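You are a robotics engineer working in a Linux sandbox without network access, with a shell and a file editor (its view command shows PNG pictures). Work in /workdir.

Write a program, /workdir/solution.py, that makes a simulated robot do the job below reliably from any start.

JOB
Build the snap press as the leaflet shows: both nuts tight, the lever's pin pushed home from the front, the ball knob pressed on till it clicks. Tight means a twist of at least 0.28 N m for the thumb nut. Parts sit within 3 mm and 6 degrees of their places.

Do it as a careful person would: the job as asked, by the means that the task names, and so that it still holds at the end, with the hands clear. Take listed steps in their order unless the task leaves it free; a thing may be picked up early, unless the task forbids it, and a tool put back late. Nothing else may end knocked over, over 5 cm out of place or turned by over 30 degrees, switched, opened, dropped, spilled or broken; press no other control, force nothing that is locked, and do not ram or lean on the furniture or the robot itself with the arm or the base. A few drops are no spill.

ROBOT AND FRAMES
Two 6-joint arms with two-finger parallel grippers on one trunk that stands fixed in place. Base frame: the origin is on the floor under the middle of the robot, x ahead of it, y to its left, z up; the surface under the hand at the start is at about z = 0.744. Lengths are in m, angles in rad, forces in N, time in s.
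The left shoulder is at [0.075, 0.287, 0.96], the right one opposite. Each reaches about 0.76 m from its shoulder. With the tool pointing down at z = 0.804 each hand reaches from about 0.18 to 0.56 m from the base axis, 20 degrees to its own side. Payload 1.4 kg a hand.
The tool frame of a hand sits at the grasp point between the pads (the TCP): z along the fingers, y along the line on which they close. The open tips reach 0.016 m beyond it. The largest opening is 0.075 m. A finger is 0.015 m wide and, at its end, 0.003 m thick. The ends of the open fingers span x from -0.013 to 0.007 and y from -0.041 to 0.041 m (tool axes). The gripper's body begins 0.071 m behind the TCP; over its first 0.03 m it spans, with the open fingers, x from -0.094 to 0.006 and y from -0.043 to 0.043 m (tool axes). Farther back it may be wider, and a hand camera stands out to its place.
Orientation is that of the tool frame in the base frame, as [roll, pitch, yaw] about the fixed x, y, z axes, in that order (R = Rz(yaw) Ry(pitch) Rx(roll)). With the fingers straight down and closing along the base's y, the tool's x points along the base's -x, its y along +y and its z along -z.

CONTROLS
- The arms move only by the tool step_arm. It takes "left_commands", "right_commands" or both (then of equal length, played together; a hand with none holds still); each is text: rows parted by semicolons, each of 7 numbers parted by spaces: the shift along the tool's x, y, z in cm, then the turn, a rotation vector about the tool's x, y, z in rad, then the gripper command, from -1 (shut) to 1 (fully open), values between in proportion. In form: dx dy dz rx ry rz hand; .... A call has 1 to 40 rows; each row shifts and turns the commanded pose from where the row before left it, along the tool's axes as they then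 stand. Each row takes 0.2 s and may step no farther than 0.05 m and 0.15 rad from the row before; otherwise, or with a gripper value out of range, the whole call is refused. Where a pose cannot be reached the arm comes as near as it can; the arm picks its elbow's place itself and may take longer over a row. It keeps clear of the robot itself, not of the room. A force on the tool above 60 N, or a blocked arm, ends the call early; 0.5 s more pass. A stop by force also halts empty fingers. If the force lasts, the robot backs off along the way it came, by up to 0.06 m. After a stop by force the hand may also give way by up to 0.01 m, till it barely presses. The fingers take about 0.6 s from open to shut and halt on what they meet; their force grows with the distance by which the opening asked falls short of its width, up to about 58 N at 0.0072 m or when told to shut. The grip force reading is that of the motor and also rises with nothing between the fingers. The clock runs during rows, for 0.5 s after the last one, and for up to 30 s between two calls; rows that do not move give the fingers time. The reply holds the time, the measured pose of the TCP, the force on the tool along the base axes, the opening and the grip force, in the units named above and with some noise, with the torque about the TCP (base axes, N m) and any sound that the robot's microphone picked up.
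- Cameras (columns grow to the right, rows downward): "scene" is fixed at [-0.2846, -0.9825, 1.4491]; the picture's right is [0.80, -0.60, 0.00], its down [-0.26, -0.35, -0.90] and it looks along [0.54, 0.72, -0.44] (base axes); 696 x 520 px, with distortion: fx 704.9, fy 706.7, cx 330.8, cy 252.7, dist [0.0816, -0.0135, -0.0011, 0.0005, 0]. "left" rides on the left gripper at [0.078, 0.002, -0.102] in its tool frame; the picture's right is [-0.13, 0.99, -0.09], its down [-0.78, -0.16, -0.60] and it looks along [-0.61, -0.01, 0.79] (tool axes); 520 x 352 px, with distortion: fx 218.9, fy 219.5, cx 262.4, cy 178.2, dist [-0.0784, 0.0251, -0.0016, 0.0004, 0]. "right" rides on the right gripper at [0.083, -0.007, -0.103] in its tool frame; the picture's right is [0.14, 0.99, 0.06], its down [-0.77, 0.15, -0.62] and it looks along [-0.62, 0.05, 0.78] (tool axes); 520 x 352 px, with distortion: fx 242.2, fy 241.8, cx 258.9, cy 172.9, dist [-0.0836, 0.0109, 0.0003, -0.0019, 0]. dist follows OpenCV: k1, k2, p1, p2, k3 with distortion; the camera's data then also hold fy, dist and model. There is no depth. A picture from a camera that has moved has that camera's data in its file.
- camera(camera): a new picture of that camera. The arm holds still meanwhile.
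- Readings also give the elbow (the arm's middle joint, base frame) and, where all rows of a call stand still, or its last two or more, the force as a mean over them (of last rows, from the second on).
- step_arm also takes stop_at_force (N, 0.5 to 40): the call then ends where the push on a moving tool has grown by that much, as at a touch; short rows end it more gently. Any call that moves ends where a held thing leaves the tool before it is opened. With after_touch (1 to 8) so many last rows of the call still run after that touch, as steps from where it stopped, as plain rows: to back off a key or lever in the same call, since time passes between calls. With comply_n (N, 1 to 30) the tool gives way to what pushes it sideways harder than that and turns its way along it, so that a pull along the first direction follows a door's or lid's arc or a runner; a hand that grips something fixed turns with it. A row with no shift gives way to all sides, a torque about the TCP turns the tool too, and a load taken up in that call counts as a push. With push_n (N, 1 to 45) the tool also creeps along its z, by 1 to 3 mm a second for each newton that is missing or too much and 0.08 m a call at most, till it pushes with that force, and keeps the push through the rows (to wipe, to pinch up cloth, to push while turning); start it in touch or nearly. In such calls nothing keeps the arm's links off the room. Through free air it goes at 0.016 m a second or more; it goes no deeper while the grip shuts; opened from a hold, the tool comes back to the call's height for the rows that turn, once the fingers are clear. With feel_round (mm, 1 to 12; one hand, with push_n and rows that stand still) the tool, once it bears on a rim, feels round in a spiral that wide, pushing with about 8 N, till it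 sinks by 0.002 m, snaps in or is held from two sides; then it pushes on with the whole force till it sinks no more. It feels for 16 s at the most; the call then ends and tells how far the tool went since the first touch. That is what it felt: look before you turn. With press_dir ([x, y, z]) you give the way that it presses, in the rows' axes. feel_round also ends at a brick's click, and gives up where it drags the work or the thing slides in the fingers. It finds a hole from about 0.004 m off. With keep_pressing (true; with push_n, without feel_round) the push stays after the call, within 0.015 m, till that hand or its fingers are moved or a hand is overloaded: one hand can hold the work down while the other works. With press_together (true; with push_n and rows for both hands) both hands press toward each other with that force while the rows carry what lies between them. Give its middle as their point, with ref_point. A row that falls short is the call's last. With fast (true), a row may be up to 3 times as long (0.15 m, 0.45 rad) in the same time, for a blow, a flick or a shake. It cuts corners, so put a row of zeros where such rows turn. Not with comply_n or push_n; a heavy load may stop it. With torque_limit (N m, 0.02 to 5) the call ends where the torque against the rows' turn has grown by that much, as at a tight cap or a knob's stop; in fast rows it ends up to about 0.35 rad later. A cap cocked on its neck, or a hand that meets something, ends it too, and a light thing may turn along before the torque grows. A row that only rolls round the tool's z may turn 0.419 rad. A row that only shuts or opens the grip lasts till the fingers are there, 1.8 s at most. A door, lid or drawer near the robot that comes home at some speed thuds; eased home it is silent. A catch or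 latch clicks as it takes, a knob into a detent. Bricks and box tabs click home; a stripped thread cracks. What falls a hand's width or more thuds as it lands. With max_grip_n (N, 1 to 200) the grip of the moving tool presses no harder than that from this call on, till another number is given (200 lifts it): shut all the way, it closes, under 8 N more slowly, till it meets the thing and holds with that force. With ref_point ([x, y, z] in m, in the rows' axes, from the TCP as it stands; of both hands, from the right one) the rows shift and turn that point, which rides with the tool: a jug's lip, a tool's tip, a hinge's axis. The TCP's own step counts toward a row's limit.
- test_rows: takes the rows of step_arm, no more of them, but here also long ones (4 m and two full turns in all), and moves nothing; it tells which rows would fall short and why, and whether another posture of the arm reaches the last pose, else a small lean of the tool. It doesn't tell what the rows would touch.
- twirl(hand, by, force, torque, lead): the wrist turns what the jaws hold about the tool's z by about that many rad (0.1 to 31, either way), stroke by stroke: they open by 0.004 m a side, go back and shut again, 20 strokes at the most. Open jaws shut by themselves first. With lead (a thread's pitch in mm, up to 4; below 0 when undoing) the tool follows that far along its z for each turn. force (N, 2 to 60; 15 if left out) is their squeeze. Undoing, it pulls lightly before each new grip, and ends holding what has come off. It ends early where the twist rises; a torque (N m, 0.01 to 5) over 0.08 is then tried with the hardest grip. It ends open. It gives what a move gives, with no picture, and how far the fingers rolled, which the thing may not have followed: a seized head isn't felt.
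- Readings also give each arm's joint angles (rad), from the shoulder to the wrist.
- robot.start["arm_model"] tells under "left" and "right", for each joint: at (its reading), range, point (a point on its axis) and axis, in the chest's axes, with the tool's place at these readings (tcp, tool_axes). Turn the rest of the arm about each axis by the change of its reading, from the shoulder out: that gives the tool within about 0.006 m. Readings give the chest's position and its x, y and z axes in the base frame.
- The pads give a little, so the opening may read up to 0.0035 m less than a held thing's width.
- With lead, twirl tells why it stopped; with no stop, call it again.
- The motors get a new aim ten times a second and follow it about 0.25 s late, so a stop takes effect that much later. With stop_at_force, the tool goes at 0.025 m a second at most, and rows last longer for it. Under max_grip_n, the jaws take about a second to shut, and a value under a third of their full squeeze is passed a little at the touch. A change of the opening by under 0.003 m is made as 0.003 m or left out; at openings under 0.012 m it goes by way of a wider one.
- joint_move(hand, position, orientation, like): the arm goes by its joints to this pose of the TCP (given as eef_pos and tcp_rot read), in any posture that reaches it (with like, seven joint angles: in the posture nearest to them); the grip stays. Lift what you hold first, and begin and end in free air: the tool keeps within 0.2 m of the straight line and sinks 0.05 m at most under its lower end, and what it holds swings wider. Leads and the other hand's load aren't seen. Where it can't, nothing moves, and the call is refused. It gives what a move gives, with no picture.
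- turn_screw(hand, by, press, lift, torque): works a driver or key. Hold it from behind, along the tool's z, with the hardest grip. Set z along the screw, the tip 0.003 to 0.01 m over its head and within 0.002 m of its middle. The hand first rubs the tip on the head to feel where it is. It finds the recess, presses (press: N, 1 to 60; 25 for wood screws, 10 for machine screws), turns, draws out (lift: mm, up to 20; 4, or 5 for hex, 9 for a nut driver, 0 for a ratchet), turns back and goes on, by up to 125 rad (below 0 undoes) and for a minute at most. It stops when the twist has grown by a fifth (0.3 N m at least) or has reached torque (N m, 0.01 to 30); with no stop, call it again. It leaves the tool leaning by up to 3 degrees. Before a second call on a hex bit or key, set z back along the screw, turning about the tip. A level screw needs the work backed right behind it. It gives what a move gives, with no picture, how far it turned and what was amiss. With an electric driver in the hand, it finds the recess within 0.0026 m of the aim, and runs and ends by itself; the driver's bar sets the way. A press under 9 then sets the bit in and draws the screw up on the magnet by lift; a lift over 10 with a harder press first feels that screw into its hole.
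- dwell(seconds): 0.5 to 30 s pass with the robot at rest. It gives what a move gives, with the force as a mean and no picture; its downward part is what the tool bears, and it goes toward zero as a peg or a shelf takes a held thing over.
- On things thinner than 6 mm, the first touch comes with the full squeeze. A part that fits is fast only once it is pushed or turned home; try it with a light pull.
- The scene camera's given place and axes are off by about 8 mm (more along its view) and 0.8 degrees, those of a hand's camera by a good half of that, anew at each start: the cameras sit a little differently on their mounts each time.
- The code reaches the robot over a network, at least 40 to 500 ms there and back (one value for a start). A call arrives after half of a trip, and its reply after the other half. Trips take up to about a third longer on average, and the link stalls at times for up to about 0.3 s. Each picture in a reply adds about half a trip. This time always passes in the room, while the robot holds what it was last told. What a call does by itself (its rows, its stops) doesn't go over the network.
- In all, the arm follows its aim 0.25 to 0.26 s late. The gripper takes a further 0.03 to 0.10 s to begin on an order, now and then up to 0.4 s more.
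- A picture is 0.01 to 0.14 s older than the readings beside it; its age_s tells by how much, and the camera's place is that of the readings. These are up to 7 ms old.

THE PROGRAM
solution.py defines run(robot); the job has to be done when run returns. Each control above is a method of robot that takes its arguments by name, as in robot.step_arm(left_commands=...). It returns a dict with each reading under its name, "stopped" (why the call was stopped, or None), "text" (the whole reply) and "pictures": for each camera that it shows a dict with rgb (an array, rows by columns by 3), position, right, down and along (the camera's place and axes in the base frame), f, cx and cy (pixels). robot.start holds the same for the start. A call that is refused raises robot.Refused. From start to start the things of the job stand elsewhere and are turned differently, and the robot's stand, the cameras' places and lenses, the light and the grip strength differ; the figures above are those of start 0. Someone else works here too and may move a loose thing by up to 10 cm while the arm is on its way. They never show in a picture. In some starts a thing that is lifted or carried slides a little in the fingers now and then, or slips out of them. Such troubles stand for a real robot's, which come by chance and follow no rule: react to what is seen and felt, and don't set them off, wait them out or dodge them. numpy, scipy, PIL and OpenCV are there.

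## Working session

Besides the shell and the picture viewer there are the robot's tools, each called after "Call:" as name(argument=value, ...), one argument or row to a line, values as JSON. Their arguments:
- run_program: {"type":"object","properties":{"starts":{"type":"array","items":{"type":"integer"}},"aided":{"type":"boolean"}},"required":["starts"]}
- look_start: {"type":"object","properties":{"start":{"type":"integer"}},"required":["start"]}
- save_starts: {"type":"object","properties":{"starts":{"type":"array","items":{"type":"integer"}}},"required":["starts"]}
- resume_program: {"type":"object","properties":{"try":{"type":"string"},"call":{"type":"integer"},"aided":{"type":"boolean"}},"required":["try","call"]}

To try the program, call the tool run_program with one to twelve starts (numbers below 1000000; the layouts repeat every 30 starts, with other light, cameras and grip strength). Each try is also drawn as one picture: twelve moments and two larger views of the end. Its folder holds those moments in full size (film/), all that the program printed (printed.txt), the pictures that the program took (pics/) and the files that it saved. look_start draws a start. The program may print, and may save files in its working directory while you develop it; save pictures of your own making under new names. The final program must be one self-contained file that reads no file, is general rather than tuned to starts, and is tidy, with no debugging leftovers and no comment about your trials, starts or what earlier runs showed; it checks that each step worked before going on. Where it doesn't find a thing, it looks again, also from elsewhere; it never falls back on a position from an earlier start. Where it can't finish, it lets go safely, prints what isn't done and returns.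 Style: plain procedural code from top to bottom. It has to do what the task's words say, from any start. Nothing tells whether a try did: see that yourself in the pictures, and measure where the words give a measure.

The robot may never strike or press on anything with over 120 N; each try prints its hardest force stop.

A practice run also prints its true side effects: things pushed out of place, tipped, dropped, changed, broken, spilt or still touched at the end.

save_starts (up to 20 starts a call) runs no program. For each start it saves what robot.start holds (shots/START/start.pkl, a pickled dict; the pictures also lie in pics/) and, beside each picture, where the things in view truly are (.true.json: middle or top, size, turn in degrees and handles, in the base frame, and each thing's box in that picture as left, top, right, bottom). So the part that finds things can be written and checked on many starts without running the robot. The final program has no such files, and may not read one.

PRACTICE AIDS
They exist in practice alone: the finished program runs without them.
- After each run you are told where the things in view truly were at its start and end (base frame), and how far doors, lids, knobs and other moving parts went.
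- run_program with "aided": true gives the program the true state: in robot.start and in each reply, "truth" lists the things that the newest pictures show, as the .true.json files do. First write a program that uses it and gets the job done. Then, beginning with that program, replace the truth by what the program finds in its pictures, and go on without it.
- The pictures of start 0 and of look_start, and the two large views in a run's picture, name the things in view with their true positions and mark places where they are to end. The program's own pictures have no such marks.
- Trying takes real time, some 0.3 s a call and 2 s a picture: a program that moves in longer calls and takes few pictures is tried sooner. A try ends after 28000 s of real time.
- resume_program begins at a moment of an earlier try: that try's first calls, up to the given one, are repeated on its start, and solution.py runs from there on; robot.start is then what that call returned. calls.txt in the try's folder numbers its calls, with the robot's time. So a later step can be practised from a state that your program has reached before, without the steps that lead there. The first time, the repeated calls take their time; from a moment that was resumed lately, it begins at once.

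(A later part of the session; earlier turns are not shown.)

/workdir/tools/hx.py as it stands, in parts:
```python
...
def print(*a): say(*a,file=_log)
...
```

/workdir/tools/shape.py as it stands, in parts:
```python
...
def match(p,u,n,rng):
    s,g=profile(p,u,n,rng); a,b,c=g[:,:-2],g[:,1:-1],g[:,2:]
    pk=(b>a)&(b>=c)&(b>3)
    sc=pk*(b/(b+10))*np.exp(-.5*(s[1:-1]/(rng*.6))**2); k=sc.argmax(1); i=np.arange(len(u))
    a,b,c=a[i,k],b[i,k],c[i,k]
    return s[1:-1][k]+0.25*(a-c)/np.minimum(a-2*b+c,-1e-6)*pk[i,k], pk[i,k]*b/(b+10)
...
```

```bash
cd /workdir/runs; cat > ../tools/sum.py <<'E'
"""short summary of logs"""
import sys,glob,re
for d in sorted(glob.glob('/workdir/runs/%s*'%sys.argv[1]),key=lambda d:int(d.split('start')[1])):
    print('==',d.split('/')[-1]); last=None; mx=0
    for l in list(open(d+'/log.txt'))+['']:
        m=re.match(r'   (\d+) (\[.*?\]) (\[.*?\]) lv \S+ (\d+)',l)
        if m: last=m; mx=max(mx,int(m[4])); continue
        if l.startswith('   ') and not l.startswith('   ['): continue
        if last: print('  steps',last[1],'stuck',mx,re.sub(' +',' ',last[2]+last[3])); last=None; mx=0
        print(re.sub(' +',' ',l.rstrip())[:230])
E
python ../tools/sum.py 020
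```

```text
== 020_start16
restored; differs [np.float64(349.2), np.float64(218.1)]
 [21] left hand out of reach, approached as far as the arm can: row 1 (row 1: joint 4 at its end (1 is at the shoulder); short by 0.023 m and 0.035 rad)

== 020_start20
restored; differs [np.float64(335.2), np.float64(167.1)]
 [21] left hand out of reach, approached as far as the arm can: row 1 (row 1: joint 4 at its end (1 is at the shoulder); short by 0.018 m and 0.017 rad) | head pan, tilt: [0.152, 0.925]
```

```bash
cd /workdir; wc -l src/*.py tools/*.py; cat src/a_geometry.py src/b_shapes.py
```

```text
   159 src/a_geometry.py
   126 src/b_shapes.py
   171 src/c_belief.py
   200 src/d_vision.py
   132 src/e_search.py
    74 src/f_motion.py
   117 src/g_clear.py
   153 src/h_grasps.py
   121 src/i_looking.py
   156 src/j_handling.py
    29 tools/boxpose.py
     8 tools/bp2.py
    29 tools/cal.py
    13 tools/crop.py
    37 tools/d1.py
    60 tools/dev.py
    14 tools/ed.py
    14 tools/f1.py
    32 tools/f2.py
    30 tools/f3.py
    42 tools/hx.py
    32 tools/i1.py
    12 tools/i2.py
    43 tools/kin.py
    46 tools/lib.py
    12 tools/m1.py
    11 tools/mm.py
    11 tools/mont.py
    18 tools/p1.py
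   128 tools/shape.py
    12 tools/show.py
    10 tools/sum.py
    14 tools/sv.py
    10 tools/t1.py
    26 tools/t2.py
    37 tools/t3.py
     4 tools/t3b.py
    26 tools/t4.py
    10 tools/t5.py
    14 tools/t6.py
    15 tools/tab.py
    19 tools/top.py
    13 tools/vis0.py
    21 tools/zoom.py
  2261 total
"""Builds the snap press with two arms, guided by the hand cameras.

The parts are modelled by their edges. A Kalman filter fits these edges to every picture and so
keeps track of the parts and of the errors of the arms' readings. Grasps and paths are searched
against the same models. Poses are 4 x 4 matrices; shapes are given in mm, all else is in m.
"""
import itertools

import cv2
import numpy as np
from scipy.spatial import ConvexHull
from scipy.spatial.distance import cdist
from scipy.spatial.transform import Rotation

HANDS = ('left', 'right')
OTHER = {'left': 'right', 'right': 'left'}
DEG = np.pi / 180
MM = 0.001
EX, EY, EZ = np.eye(3)

# ---------------------------------------------------------------- poses


def pose(position=(0, 0, 0), rotvec=(0, 0, 0)):
    position, rotvec = np.broadcast_arrays(np.asarray(position, float), np.asarray(rotvec, float))
    out = np.zeros(position.shape[:-1] + (4, 4))
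    out[..., :3, :3] = Rotation.from_rotvec(np.array(rotvec).reshape(-1, 3)).as_matrix().reshape(out[..., :3, :3].shape)
    out[..., :3, 3] = position
    out[..., 3, 3] = 1
    return out


def shift(x=0.0, y=0.0, z=0.0):
    return pose(np.stack(np.broadcast_arrays(x, y, z), -1))


def turn(axis, degrees):
    return pose(rotvec=np.asarray(degrees, float)[..., None] * DEG * axis)


def inverse(frame):
    out = frame.copy()
    out[..., :3, :3] = np.swapaxes(frame[..., :3, :3], -1, -2)
    out[..., :3, 3:] = -out[..., :3, :3] @ frame[..., :3, 3:]
    return out


def apply(frame, points):
    return points @ np.swapaxes(frame[..., :3, :3], -1, -2) + frame[..., None, :3, 3]


def rotvec_of(frame):
    return Rotation.from_matrix(frame[..., :3, :3].reshape(-1, 3, 3)).as_rotvec().reshape(frame.shape[:-2] + (3,))


def nudged(frame, step):
    """Shifts a frame by step[:3] and turns it about its own origin by step[3:], in the outer axes."""
    out = pose(rotvec=step[..., 3:6]) @ frame
    out[..., :3, 3] = frame[..., :3, 3] + step[..., :3]
    return out


def difference(frame, start):
    """The step that nudges start into frame."""
    return np.concatenate([frame[..., :3, 3] - start[..., :3, 3], rotvec_of(frame @ inverse(start))], -1)


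def length(vectors):
    return np.sqrt((vectors * vectors).sum(-1))


def unit(vectors):
    return vectors / (length(vectors)[..., None] + 1e-12)


def grid(*values):
    return [a.ravel() for a in np.meshgrid(*values, indexing='ij')]


def best_apart(merit, marks, count):
    """The best entries whose marks lie at least 1 apart."""
    merit, chosen = merit.copy(), []
    while len(chosen) < count and merit.max() > -1:
        chosen.append(merit.argmax())
        merit[length(marks - marks[chosen[-1]]) < 1] = -1
    return chosen


def pointing(yaw=0.0, pitch=0.0, roll=0.0):
    """A tool that points down, then leans by pitch towards the heading yaw (degrees)."""
    return turn(EZ, yaw) @ turn(EY, 180 - np.asarray(pitch)) @ turn(EZ, roll)


# ---------------------------------------------------------------- the arms

FOOT = {'left': np.array([0.06, 0.3, 0.96]), 'right': np.array([0.06, -0.3, 0.96])}
LINKS = np.array([[0, 0, 0], [0.02, 0, 0], [0, 0, 0.264], [0.245, 0, 0.06], [0.0739, 0, 0], [0, 0, 0]])
AXES = np.array([EZ, EY, EY, EY, EZ, EX])
FLANGE = shift(0.1664, 0, -0.044) @ turn(EY, 90)
LOWEST = np.array([-2.5, -1.535, -1.535, -1.535, -1.535, -2.059])
HIGHEST = np.array([2.5, 2.059, 1.483, 1.535, 1.535, 2.059])
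STRETCHED = -np.arctan2(0.245, 0.06)
STIFFNESS = np.array([80, 80, 80, 10, 10, 10])
OPEN = 0.075


def joint_frames(hand, joints):
    """The frames of the six joints and of the tool."""
    steps = pose(LINKS, joints[..., None] * AXES)
    frames = [pose(FOOT[hand]) @ steps[..., 0, :, :]]
    for k in range(1, 6):
        frames.append(frames[-1] @ steps[..., k, :, :])
    return frames + [frames[-1] @ FLANGE]


def tool_at(hand, joints):
    return joint_frames(hand, joints)[6]


def joints_for(hand, tool):
    """The joint angles that reach a tool pose; out of reach, the elbow comes out stretched."""
    wrist = tool @ inverse(FLANGE)
    place = wrist[..., :3, 3] - FOOT[hand]
    q1 = np.arctan2(place[..., 1], place[..., 0])
    rest = turn(EZ, -q1 / DEG) @ wrist
    pitch = np.arctan2(-rest[..., 2, 0], rest[..., 0, 0])
    q5 = np.arcsin(np.clip(rest[..., 1, 0], -1, 1))
    q6 = np.arctan2(-rest[..., 1, 2], rest[..., 1, 1])
    out = length(place[..., :2]) - LINKS[1, 0] - LINKS[4, 0] * np.cos(pitch)
    up = place[..., 2] + LINKS[4, 0] * np.sin(pitch)
    upper, fore = length(LINKS[2:4])
    bend = np.arccos(np.clip((out ** 2 + up ** 2 - upper ** 2 - fore ** 2) / (2 * upper * fore), -1, 1))
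    q2 = np.arctan2(out, up) - np.arctan2(fore * np.sin(bend), upper + fore * np.cos(bend))
    q3 = bend + STRETCHED
    return np.stack([q1, q2, q3, pitch - q2 - q3, q5, q6], -1)


def room_to_move(joints):
    """The angle left before a joint meets its stop or the elbow is all but stretched."""
    stops = np.minimum(joints - LOWEST, HIGHEST - joints).min(-1)
    return np.minimum(stops, (joints[..., 2] - STRETCHED - 0.3) / 2)


def jacobian(hand, joints):
    frames = np.array(joint_frames(hand, joints))
    axes = np.einsum('kij,kj->ki', frames[:6, :3, :3], AXES)
    return np.hstack([np.cross(axes, frames[6, :3, 3] - frames[:6, :3, 3]), axes]).T


def weight_torques(hand, joints):
    frames = np.array(joint_frames(hand, joints))
    at = frames[:, :3, 3]
    masses = ((1, 1.2, (at[1] + at[2]) / 2), (2, 0.85, (at[2] + at[3]) / 2), (3, 0.45, at[4]), (5, 1.0, (at[5] + at[6]) / 2))
    moments = np.zeros((6, 3))
    for link, mass, centre in masses:
        moments[:link + 1] += np.cross(centre - at[:link + 1], -9.81 * mass * EZ)
    return np.einsum('kij,kj,ki->k', frames[:6, :3, :3], AXES, moments)


# ---------------------------------------------------------------- shapes
# A piece is (solids, edges). A solid is (planes, centre, projector, radius): the inside of its
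# planes and of a ball or cylinder. An edge row holds a point, the tangent, the normals of the two
# faces, and the radius by which the outline of something round stands off from that point.


def edge_rows(points, tangents, first=(0, 0, 0), second=(0, 0, 0), radius=0.0):
    columns = np.broadcast_arrays(points, tangents, first, second)
    return np.hstack([*columns, np.full((len(columns[0]), 1), radius)])


def line(a, b, first=(0, 0, 0), second=(0, 0, 0), radius=0.0):
    a, b = np.array([a, b], float)
    count = int(np.clip(length(b - a) / 1.5, 1, 40))
    return edge_rows(a + np.outer((np.arange(count) + 0.5) / count, b - a), unit(b - a), first, second, radius)


def spokes(radius, axis):
    angles = np.linspace(0, 360, int(12 + 2.5 * radius), endpoint=False)
    return apply(turn(axis, angles), np.roll(axis, 1)[None])[:, 0]


def prism(corners):
    corners = np.array(list(corners), float)
    planes = np.unique(ConvexHull(corners).equations.round(6) + 0.0, axis=0)
    touches = np.abs(corners @ planes[:, :3].T + planes[:, 3]) < 0.01
    edges = []
    for i, j in itertools.combinations(range(len(planes)), 2):
        ends = corners[touches[:, i] & touches[:, j]]
        if len(ends) == 2:
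            edges.append(line(*ends, planes[i, :3], planes[j, :3]))
    centre = corners.mean(0)
    return [(planes, centre, np.eye(3), length(corners - centre).max())], edges


def box(xs, ys, zs):
    return prism(itertools.product(xs, ys, zs))


def rod(radius, span, at=(0, 0, 0), axis=EZ):
    ends, out = at + np.outer(span, axis), spokes(radius, axis)
    planes = np.array([[*-axis, ends[0] @ axis], [*axis, -ends[1] @ axis]])
    edges = [edge_rows(end + radius * out, np.cross(axis, out), cap[:3], out) for end, cap in zip(ends, planes)]
    edges += [line(*ends, radius=side * radius) for side in (-1, 1)]
    return [(planes, ends.mean(0), np.eye(3) - np.outer(axis, axis), radius)], edges


def bore(radius, span, at=(0, 0, 0), axis=EZ):
    out = spokes(radius, axis)
    return [], [edge_rows(at + level * axis + radius * out, np.cross(axis, out), side * axis, side * axis)
                for level, side in zip(span, (-1, 1))]


def window(half, span):
    corners = half * np.array([(1, 1), (-1, 1), (-1, -1), (1, -1)])
    return [], [line((*corners[k - 1], level), (*corners[k], level), side * EZ, side * EZ)
                for k in range(4) for level, side in zip(span, (-1, 1))]


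def ball(radius, height):
    tangents = Rotation.random(48, 0).apply(EX)
    return [(np.array([[0, 0, -1, 0]]), height * EZ, np.eye(3), radius)], [edge_rows(height * EZ, tangents, radius=radius)]


def distance_to(solids, points):
    """A lower bound of the distance; negative inside."""
    return np.min([np.maximum((points @ planes[:, :3].T + planes[:, 3]).max(-1), length((points - centre) @ projector) - radius)
                   for planes, centre, projector, radius in solids], 0)


def shape(colour, *pieces, painted=1):
    """The first solids have the colour. Short edges, which tell the most, tend to come first."""
    solids = [solid for piece in pieces for solid in piece[0]]
    lines = [rows for piece in pieces for rows in piece[1]]
    edges = np.vstack(lines)[np.argsort(np.hstack([RANDOM.exponential(len(rows) ** 0.7, len(rows)) for rows in lines]))]
    filled = sum(distance_to(solids, edges[:, :3] + a * edges[:, 6:9] + b * edges[:, 9:12]) < -0.05
                 for a, b in ((0.3, 0.3), (0.3, -0.3), (-0.3, 0.3)))
    edges = edges[(filled % 2 == 0) | (edges[:, 12] != 0)]
    girth = np.abs(edges[:, 12:]) * np.sqrt(np.maximum(1 - edges[:, 3:6] ** 2, 0))
    low, high = (edges[:, :3] - girth).min(0), (edges[:, :3] + girth).max(0)
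    inside = low + (high - low) * (np.outer(np.arange(2000), [0.8192, 0.6710, 0.5497]) % 1)
    inside = inside[distance_to(solids[:painted], inside) < -1]
    rim = np.c_[edges[:, :3], np.abs(edges[:, 12])]
    rim = rim[best_apart(length(rim - rim.mean(0)) + rim[:, 3], rim / (4 + length(high - low) / 15), 60)]
    return dict(colour=colour, solids=solids, edges=edges, low=low, high=high, rim=rim, inside=inside[:25], middle=inside.mean(0))


RANDOM = np.random.default_rng(0)
POSTS = [(0, 70, 0), (0, -70, 0)]
PIVOT = (0, -24, 47)
LEAFLET = shape('paper', prism((x + dx, y, z) for x, z in ((0, 9), (148, 269)) for dx in (0, 3) for y in (-214, 214)),
                (box((3, 196), (-214, 214), (0, 6))[0], []))
SHAPES = {
    'base': shape('green', box((-47.5, 51), (-99.7, 99.7), (0, 17)), box((-12, 12), (-122, 122), (0, 7)),
                  box((-14, 14), (-14, 14), (17, 31)), bore(6.1, (17, 31)),
                  *[rod(7, (17, 102), at) for at in POSTS], *[rod(3.7, (102, 127), at) for at in POSTS],
                  rod(2.6, (17, 35), (39, 28, 0)), rod(2.6, (17, 35), (39, -28, 0))),
    'die table': shape('white', *[(box(xs, ys, (0, 14))[0], []) for side in (-1, 1) for xs, ys in (
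                           ((-26, 26), (14.5 * side, 42 * side)), ((14.5 * side, 26 * side), (-42, 42)))],
                       ([], box((-26, 26), (-42, 42), (0, 14))[1]), window(14.5, (0, 14)), painted=4),
    'lower die': shape('dark', rod(11, (0, 11)), rod(5.75, (-13, 0)), bore(8, (5, 11.3)), bore(4.6, (5, 11.3))),
    'fence': shape('yellow', box((-8, 8), (-42, 42), (0, 27)), bore(3.3, (0, 27), (0, 28, 0)), bore(3.3, (0, 27), (0, -28, 0))),
    'spring': shape('red', rod(10.2, (0, 50)), bore(7.7, (0, 50))),
    'guide bar': shape('white', box((-15, 15), (-88, 88), (0, 12)), bore(6.4, (0, 12)), *[bore(7.5, (0, 12), at) for at in POSTS]),
    'ram': shape('steel', rod(6, (8, 62)), rod(10, (0, 8)), rod(6, (-26, 0))),
    'head': shape('green', box((-15, 15), (-88, 88), (0, 14)), box((5.5, 12), (-37, -13), (14, 58)),
                  box((-12, -5.5), (-37, -13), (14, 58)), box((-5.5, 5.5), (-37, -13), (14, 37)),
                  bore(6.4, (0, 14)), bore(4.1, (-12, 12), PIVOT, EX), *[bore(4.4, (0, 14), at) for at in POSTS]),
    'nut': shape('dark', rod(13.4, (0, 13)), bore(5.9, (0, 13)), bore(4.3, (0, 13))),
    'lever': shape('dark', box((-5, 5), (-9, 110), (-9, 9)), bore(4.2, (-5, 5), axis=EX),
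                   rod(5, (110, 133), axis=EY), rod(8, (133, 138), axis=EY), rod(5, (138, 158), axis=EY), painted=3),
    'pin': shape('yellow', rod(9, (0, 14)), rod(3.8, (-27, 0))),
    'knob': shape('red', ball(16.6, 13.8), bore(9.2, (0,)), bore(5.4, (0,))),
    'rack': shape('wood', box((-28, 28), (-84, 84), (0, 36))),
    'peg board': shape('wood', box((-26, 26), (-108, 108), (0, 13.5))),
    'parts board': shape('wood', box((-114, 114), (-73, 73), (0, 6)), box((-114, 114), (43, 52.5), (6, 17.5)),
                         box((-114, 114), (-52.5, -43), (6, 17.5))),
    'other board': shape('wood', box((-57, 57), (-57, 57), (0, 13.5)), (box((-46, 46), (-46, 46), (13.5, 42))[0], [])),
    'leaflet': LEAFLET,
}
FINGER_RIM = np.array([(6.5, 0, 16), (6.5, 2.7, 16), (6.5, 5.3, 2), (6.5, 6.9, -8), (6.5, 10.4, -18), (6.5, 15.5, -30)])
FINGER = prism([(6, 0, 16), (-6, 0, 16), (6, 3, 16), (-6, 3, 16), (-50, 0, -45), (-50, 21, -45),
                (10, 0, -62), (10, 27, -62), (-56, 0, -62), (-56, 27, -62)])[0]
PALM = box((-94, 11), (-52, 52), (-190, -59))[0]
```

```bash
cd /workdir; cat src/c_belief.py src/d_vision.py
```

```text
# ---------------------------------------------------------------- what is known
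# A thing has a frame (in the room, or in the hand that holds it) and a size. An arm has errors:
# 6 joint offsets, 4 sags, 6 for its foot, 7 that change as it moves, and 6 for its camera's mount.

ARM_DOUBT = np.r_[[0.02] * 3, [0.05] * 3, 0.001, 0.001, 0.005, 0.005, [0.006] * 3, [0.015] * 3,
                  0.002, [0.0005] * 3, [0.0025] * 3, [0.0045] * 3, [0.006] * 3]
PLAY = slice(16, 23)
BACKLASH = 0.003
arms = {}
things = {}
state = {}


def begin(robot):
    things.clear()
    state.update(robot=robot, shots=[], spread=np.diag(np.r_[ARM_DOUBT, ARM_DOUBT, np.zeros(7 * 22)] ** 2))
    for k, hand in enumerate(HANDS):
        arms[hand] = dict(errors=np.zeros(len(ARM_DOUBT)), slots=np.arange(len(ARM_DOUBT)) + k * len(ARM_DOUBT))
        arms[hand]['errors'][6:10] = 0.0012, 0.0012, 0.008, 0.008
    take_readings(robot.start)
    for hand, arm in arms.items():
        arm['mount'] = inverse(arm['read']) @ camera_reading(robot.start['pictures'][hand])


def camera_reading(picture):
    axes = Rotation.from_matrix(np.c_[picture['right'], picture['down'], picture['along']])
    return pose(picture['position'], axes.as_rotvec())


def take_readings(reply):
    state['readings'] = reply
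    for hand, arm in arms.items():
        read = pose(reply[hand + '_eef_pos'], Rotation.from_euler('xyz', reply[hand + '_tcp_rot']).as_rotvec())
        joints = joints_for(hand, read)
        weight = weight_torques(hand, joints)
        hanging = arm.get('joints', joints) + np.sign(weight) * (np.abs(weight) > 0.1) * 10
        joints = reply.setdefault(hand + '_links', np.clip(hanging, joints - BACKLASH, joints + BACKLASH))
        moved = np.abs(joints - arm.get('joints', joints))
        arm.update(read=read, joints=joints, width=reply[hand + '_width'], squeeze=reply[hand + '_grip_force'],
                   force=np.array(reply.get(hand + '_mean force', reply[hand + '_ft_force'])),
                   torque=np.array(reply[hand + '_ft_torque']))
        sag = np.diag(weight)[:, 1:5]
        arm['to_joints'] = np.hstack([np.eye(6), sag, np.zeros((6, 6)), np.eye(6, 1), np.zeros((6, 12))])
        arm['to_tool'] = np.hstack([np.zeros((6, 10)), lever_arm(read[:3, 3] - FOOT[hand]), np.eye(6, 13, 1)])
        kept = np.exp(-np.maximum(np.r_[moved[0], [moved.sum() / 40] * 6] - 0.0002, 0) / 0.02)
        slots, spread = arm['slots'][PLAY], state['spread']
        arm['errors'][PLAY] *= kept
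        spread[slots] *= kept[:, None]
        spread[:, slots] *= kept
        spread[slots, slots] += (1 - kept ** 2) * ARM_DOUBT[PLAY] ** 2
    correct(np.zeros(len(state['spread'])))


def lever_arm(offset):
    """Carries a small step of a rigid body over to a point that lies at this offset."""
    out = np.eye(6)
    out[:3, 3:] = np.cross(offset, np.eye(3))
    return out


def in_axes_of(frame):
    out = np.eye(7)
    out[:6, :6] = np.kron(np.eye(2), frame[:3, :3].T)
    return out


def correct(change):
    for hand, arm in arms.items():
        errors = arm['errors'] = arm['errors'] + change[arm['slots']]
        arm['tool'] = nudged(tool_at(hand, arm['joints'] + arm['to_joints'] @ errors), arm['to_tool'] @ errors)
    for thing in things.values():
        step = change[thing['slots']]
        thing['frame'] = nudged(thing['frame'], step)
        thing['size'] *= 1 + step[6]


def fuse(slopes, surprise, noise):
    """The Kalman update by a measurement that differs by surprise from what was expected."""
    cross = slopes @ state['spread']
    gain = np.linalg.solve(cross @ slopes.T + np.diag(np.square(noise) + np.zeros(len(slopes))), cross).T
    spread = state['spread'] - gain @ cross
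    state['spread'] = (spread + spread.T) / 2
    correct(gain @ surprise)


def camera_frame(hand):
    arm = arms[hand]
    return arm['tool'] @ nudged(arm['mount'], arm['errors'][-6:])


def frame_of(name):
    thing = things[name]
    return arms[thing['hand']]['tool'] @ thing['frame'] if thing['hand'] else thing['frame']


def tool_slopes(hand, point):
    """How a point that rides with the tool shifts and turns with each unknown."""
    arm = arms[hand]
    out = np.zeros((7, len(state['spread'])))
    out[:6, arm['slots']] = lever_arm(point - arm['tool'][:3, 3]) @ (jacobian(hand, arm['joints']) @ arm['to_joints'] + arm['to_tool'])
    return out


def camera_slopes(hand, point):
    out = tool_slopes(hand, point)
    out[:6, arms[hand]['slots'][-6:]] = lever_arm(point - camera_frame(hand)[:3, 3]) @ in_axes_of(arms[hand]['tool']).T[:6, :6]
    return out


def slopes_of(name, point=None):
    thing, origin = things[name], frame_of(name)[:3, 3]
    out = np.eye(7, len(state['spread']), thing['slots'][0])
    if thing['hand']:
        out = in_axes_of(arms[thing['hand']]['tool']).T @ out + tool_slopes(thing['hand'], origin)
    if point is not None:
        out[:6] = lever_arm(point - origin) @ out[:6]
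    return out


def believe(name, frame, size, slopes, doubt, hand=None):
    """Sets a thing anew: it follows the other unknowns by slopes, and is doubted beyond that."""
    slots = 2 * len(ARM_DOUBT) + 7 * len(things) + np.arange(7)
    thing = things.setdefault(name, dict(slots=slots, shape=SHAPES[kind_of(name)], built=False))
    if hand:
        frame, slopes = inverse(arms[hand]['tool']) @ frame, in_axes_of(arms[hand]['tool']) @ slopes
    thing.update(frame=frame, size=size, hand=hand, lost=False)
    spread, slots = state['spread'], thing['slots']
    cross = slopes @ spread
    spread[slots], spread[:, slots] = cross, cross.T
    spread[np.ix_(slots, slots)] = cross @ slopes.T
    loosen(name, doubt)


def loosen(name, doubt):
    slots = things[name]['slots']
    state['spread'][slots, slots] += np.square(doubt) + 1e-12


def doubt_of(across, up, tilt, yaw, size=0.0):
    """From mm and degrees."""
    return np.array([across * MM, across * MM, up * MM, tilt * DEG, tilt * DEG, yaw * DEG, size])


def believe_on(name, support, place, doubt):
    """Sets a thing at a place (mm) in the frame of its support."""
    frame = placed(support, place)
    believe(name, frame, things[support]['size'], slopes_of(support, frame[:3, 3]), doubt)


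def scaled(place, size):
    out = place.copy()
    out[..., :3, 3] *= size * MM
    return out


def placed(support, place):
    return frame_of(support) @ scaled(place, things[support]['size'])


def kind_of(name):
    return name.rstrip(' 12')


def present():
    return [name for name, thing in things.items() if not thing['lost']]


def table_height():
    return things['base']['frame'][2, 3]


# ---------------------------------------------------------------- pictures

CANVAS = np.array([580, 390])
MIRROR = np.diag([1.0, -1, 1, 1])


def develop(hand, picture):
    """Undoes the distortion and works out the edges and colours of a picture."""
    lens = np.array([[picture['f'], 0, picture['cx']], [0, picture['fy'], picture['cy']], [0, 0, 1]])
    ideal = np.array([[picture['f'], 0, CANVAS[0] / 2], [0, picture['f'], CANVAS[1] / 2], [0, 0, 1]])
    maps = cv2.initUndistortRectifyMap(lens, np.array(picture['dist']), None, ideal, tuple(CANVAS), cv2.CV_32FC1)
    rgb = cv2.remap(np.float32(picture['rgb']), *maps, cv2.INTER_CUBIC, borderMode=cv2.BORDER_REPLICATE)
    valid = cv2.remap(np.ones(picture['rgb'].shape[:2], np.uint8), *maps, cv2.INTER_NEAREST)
    shot = dict(hand=hand, f=picture['f'], rgb=rgb, camera=camera_frame(hand), readings=state['readings'], seen={})
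    shot['valid'] = cv2.erode(valid, np.ones((9, 9)), borderValue=0)
    shot['clear'] = cv2.erode(np.uint8(depth_map(shot, gripper_solids(hand)) > 0.5), np.ones((9, 9))) * shot['valid']
    rgb = np.maximum(rgb, 0) * (120 / np.median(rgb[shot['clear'] > 0][::7] + 1, axis=0))
    grey = rgb @ np.float32([0.3, 0.59, 0.11])
    shot['image'] = cv2.GaussianBlur(np.dstack([grey, 0.7 * (rgb[..., 0] - grey), 0.5 * (rgb[..., 2] - grey)]), (0, 0), 0.5)
    red, green, blue = np.moveaxis(np.log(cv2.GaussianBlur(rgb, (0, 0), 1) + 8), 2, 0)
    plain = ramp(np.abs(red - green) + np.abs(green - blue), 0.5, 0.25)
    light = green - np.log(cv2.medianBlur(np.uint8(np.minimum(grey * 0.7, 255)), 81) / np.float32(0.7) + 8)
    shot['colours'] = dict(
        green=ramp(green - red, 0.12, 0.3), red=ramp(red - green, 0.5, 0.8) * ramp(green - blue, 1.0, 0.6),
        yellow=ramp(green - blue, 0.4, 0.9), wood=ramp(red - blue, 0.25, 0.5) * ramp(red - green, 0.8, 0.55),
        white=ramp(light, 0.05, 0.35) * plain, paper=ramp(grey, 110, 160) * plain, steel=plain,
        dark=ramp(np.maximum(red, green) - np.log(128), -0.3, -0.8))
    smooth = cv2.GaussianBlur(shot['image'], (0, 0), 0.7)
    gx, gy = cv2.Sobel(smooth, -1, 1, 0) / 8, cv2.Sobel(smooth, -1, 0, 1) / 8
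    xx, xy, yy = (gx * gx).sum(2), (gx * gy).sum(2), (gy * gy).sum(2)
    shot['lines'] = np.dstack([xx - yy, 2 * xy]) * (shot['valid'] / (xx + yy + 16))[..., None]
    return shot


def ramp(values, none, full):
    return np.float32(np.clip((values - none) / (full - none), 0, 1))


def sample(image, pixels, method=cv2.INTER_LINEAR):
    return cv2.remap(image, np.float32(np.clip(pixels, -50, 1000)), None, method)


def gripper_solids(hand):
    tool, half = arms[hand]['tool'], shift(y=arms[hand]['width'] / 2)
    return [(PALM, tool, 1), (FINGER, tool @ half, 1), (FINGER, tool @ MIRROR @ half, 1)]


def depth_behind(eye, points, bodies, grown=-0.15):
    """How far points lie behind the first of the bodies (solids, frame, size), these being grown by some mm."""
    free = np.ones(len(points))
    for solids, frame, size in bodies:
        local = apply(inverse(frame), np.vstack([eye, points])) / (size * MM)
        start, rays = local[0], local[1:] - local[0]
        for planes, centre, projector, radius in solids:
            origin, course = (start - centre) @ projector, rays @ projector
            a, b = (course * course).sum(1), course @ origin
            root = np.sqrt(np.maximum(b * b - a * (origin @ origin - (radius + grown) ** 2), 0))
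            if root.any():
                rates = planes[:, :3] @ rays.T + 1e-9
                crossing = (grown - planes[:, :3] @ start - planes[:, 3])[:, None] / rates
                enter = np.maximum(np.where(rates < 0, crossing, 0).max(0), (-b - root) / a)
                leave = np.minimum(np.where(rates > 0, crossing, 1).min(0), (-b + root) / a)
                free = np.where(enter < np.minimum(leave, free), enter, free)
    return (1 - free) * length(points - eye)


def depth_map(shot, bodies):
    columns, rows = np.meshgrid(np.arange(2, CANVAS[0], 5), np.arange(2, CANVAS[1], 5))
    rays = np.c_[(np.c_[columns.ravel(), rows.ravel()] - CANVAS / 2) / shot['f'], np.ones(rows.size)]
    depth = 1 - depth_behind(shot['camera'][:3, 3], apply(shot['camera'], rays), bodies, 1) / length(rays)
    return np.float32(depth).reshape(rows.shape).repeat(5, 0).repeat(5, 1)


def outline(edges, frame, size, f):
    """Projects edges by frames in the camera's axes: points, pixels, normals, and which face the camera."""
    rotation, size = np.swapaxes(frame[..., :3, :3], -1, -2), np.float32(size * MM)[..., None]
    points, tangents = apply(frame, edges[:, :3] * size[..., None]), edges[:, 3:6] @ rotation
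    towards = -(points @ frame[..., :3, :3])
    facing = ((towards * edges[:, 6:9]).sum(-1) >= 0) | ((towards * edges[:, 9:12]).sum(-1) >= 0)
    if edges[:, 12].any():
        sideways, radius = np.cross(tangents, points), edges[:, 12] * size
        points = points + sideways * (radius / np.sqrt(np.maximum((sideways * sideways).sum(-1) - radius ** 2, 1e-5)))[..., None]
    flat = points[..., :2] / np.maximum(points[..., 2:], 0.02)
    normals = unit(tangents[..., :2] - flat * tangents[..., 2:])[..., ::-1] * np.float32([1, -1])
    return points, flat * f + np.float32(CANVAS / 2), normals, facing & (points[..., 2] > 0.03)


def doubled(normals):
    return np.stack([normals[..., 0] ** 2 - normals[..., 1] ** 2, 2 * normals[..., 0] * normals[..., 1]], -1)


def visible_edges(shot, edges, frame, size, bodies):
    camera = shot['camera']
    points, pixels, normals, shown = outline(edges, inverse(camera) @ frame, size, shot['f'])
    shown &= sample(shot['valid'], pixels[None], cv2.INTER_NEAREST)[0] > 0
    if shown.any():
        sight = camera[:3, 3], apply(camera, points[shown])
        shown[shown] = np.maximum(depth_behind(*sight, bodies), depth_behind(*sight, shot['grippers'], 1.2)) < 1.2 * MM
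    cells = np.c_[pixels // 3, doubled(normals) > 0.5][shown] @ [4000, 4, 2, 1]
    return edges[shown][np.sort(np.unique(cells, return_index=True)[1])][:260]


def all_bodies(without=()):
    return [(things[name]['shape']['solids'], frame_of(name), things[name]['size']) for name in present() if name not in without]


def nearest_edges(shot, pixels, normals, reach):
    """How far along its normal each pixel is from an edge in the picture, and how clear that edge is."""
    steps = np.arange(-reach - 1, reach + 1.01, 0.5)
    across = pixels[:, None] + steps[:, None] * normals[:, None]
    along = (normals[:, ::-1] * [1, -1])[:, None]
    profile = sum(sample(shot['image'], across + k * along, cv2.INTER_CUBIC) for k in (-1, 0, 1)) / 3
    slope = length(profile[:, 2:] - profile[:, :-2])
    before, here, after, steps = slope[:, :-2], slope[:, 1:-1], slope[:, 2:], steps[2:-2]
    clarity = ((here > before) & (here >= after) & (here > 2.5)) * here / (here + 5)
    best = np.arange(len(pixels)), (clarity * np.exp(-(steps / reach) ** 2)).argmax(1)
    return (steps + 0.25 * np.clip((before - after) / np.minimum(before - 2 * here + after, -1e-6), -1, 1))[best], clarity[best]


def fit_edges(shot, edges, frame, size, spread):
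    """The step of a frame (camera's axes) and size that lays the edges on the picture's; its weight; the share that fits."""
    def project(step):
        moved = nudged(frame, step)
        points, pixels, normals, _ = outline(edges, moved, size * (1 + step[6]), shot['f'])
        offsets = (points - moved[:3, 3])[:, None]
        motion = np.hstack([np.eye(3) + 0 * offsets, np.cross(np.eye(3), offsets), offsets]) / points[:, None, 2:]
        return pixels, normals, shot['f'] * motion[..., :2] - (pixels - CANVAS / 2)[:, None] * motion[..., 2:]

    root = np.linalg.cholesky(spread + 1e-11 * np.eye(7))
    best = np.zeros(7)
    pixels, normals, flow = project(best)
    scatter = np.sqrt(np.einsum('nik,ij,njk->', flow, spread, flow) / len(flow) / 2)
    if scatter > 1.2:
        tries = 1.2 * RANDOM.normal(size=(int(min(200 * scatter, 2000)), 7))
        for blur in np.geomspace(min(scatter / 2 + 0.5, 5), 1, 5):
            lines = sample(cv2.GaussianBlur(shot['lines'], (0, 0), blur), pixels[:120] + np.tensordot(tries @ root.T, flow[:120], (1, 1)))
            merit = (lines * doubled(normals[:120])).sum(2).mean(1) - 0.001 * (tries * tries).sum(1)
            tries = np.tile(tries[np.argsort(-merit)[:10]], (30, 1))
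            tries[10:] += RANDOM.normal(size=(290, 7)) * 0.6 * blur / scatter
        best = tries[0]
    for reach in (3, 2, 1.5):
        pixels, normals, flow = project(root @ best)
        offsets, clarity = nearest_edges(shot, pixels, normals, reach)
        slopes = (flow * normals[:, None]).sum(2)
        rows = slopes @ root
        wanted = offsets + rows @ best
        for tolerance in (reach, reach / 2, 0.6):
            agree = clarity / (1 + ((wanted - rows @ best) / tolerance) ** 2) ** 2
            weights = agree / (0.3 ** 2 * (1 + len(agree) / 30))
            best = np.linalg.solve((rows.T * weights) @ rows + np.eye(7), (rows.T * weights) @ wanted)
    share = np.mean(clarity * (np.abs(wanted - rows @ best) < 0.7))
    return root @ best, (slopes.T * weights) @ slopes, (slopes.T * weights) @ wanted, share


def fuse_fit(slopes, weight, pull, flaws=np.zeros(7)):
    """Flaws are what the fit may be off by however sharp the edges are."""
    damping = np.linalg.inv(np.eye(7) + weight * flaws ** 2)
    values, vectors = np.linalg.eigh(damping @ weight)
    values = np.sqrt(np.maximum(values, 1e-3))
    fuse((vectors * values).T @ slopes, damping @ pull @ vectors / values, 1.0)


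def fit_fingers(shot):
    """Corrects the camera's mount by the outline of the empty fingers."""
    hand = shot['hand']
    tool, camera = arms[hand]['tool'], camera_frame(hand)
    rims = [(FINGER_RIM + EY * arms[hand]['width'] / MM / 2) * [1, side, 1] for side in (-1, 1)]
    edges = np.vstack([line(a, b) for rim in rims for a, b in [*zip(rim, rim[1:]), rim[:2], rim[:2]]])
    slopes = in_axes_of(camera) @ (tool_slopes(hand, tool[:3, 3]) - camera_slopes(hand, tool[:3, 3]))
    _, weight, pull, share = fit_edges(shot, edges, inverse(camera) @ tool, 1, slopes @ state['spread'] @ slopes.T)
    if share > 0.6:
        fuse_fit(slopes, weight, pull)
    return share


def fit_thing(shot, name, least=0.4):
    """Fits a thing to a picture. Gives the share of its edges that fit, or None if too few are in view."""
    thing, frame, hand = things[name], frame_of(name), shot['hand']
    camera = shot['camera'] = camera_frame(hand)
    edges = visible_edges(shot, thing['shape']['edges'], frame, thing['size'], all_bodies())
    if len(edges) < max(16, 0.07 * len(thing['shape']['edges'])):
        return None
    slopes = in_axes_of(camera) @ (slopes_of(name) - camera_slopes(hand, frame[:3, 3]))
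    spread = slopes @ state['spread'] @ slopes.T
    slots = arms[hand]['slots'][PLAY][1:] if name == 'base' else thing['slots'][:6]
    jolt = slopes[:, slots] * doubt_of(1.5, 1.5, 1, 1)[:6]
    near, wide = [fit_edges(shot, edges, inverse(camera) @ frame, thing['size'], spread + more) for more in (0, jolt @ jolt.T)]
    jolted = wide[3] > max(near[3], least) + 0.07
    step, weight, pull, share = wide if jolted else near
    if jolted:
        state['spread'][slots, slots] += np.linalg.solve(slopes[:6, slots], step[:6]) ** 2 + doubt_of(0.3, 0.3, 0.2, 0.2)[:6] ** 2
    if share > least:
        distance, flaw = length(frame[:3, 3] - camera[:3, 3]), 0.002 + 0.4 / length(thing['shape']['high'] - thing['shape']['low'])
        fuse_fit(slopes, weight, pull, np.r_[distance * np.array([0.0006, 0.0006, flaw]), flaw, flaw, flaw, 2 * flaw])
        shot['camera'] = camera_frame(hand)
    shot['seen'][name] = share
    shot.setdefault('jolted', {})[name] = jolted
    return share
```

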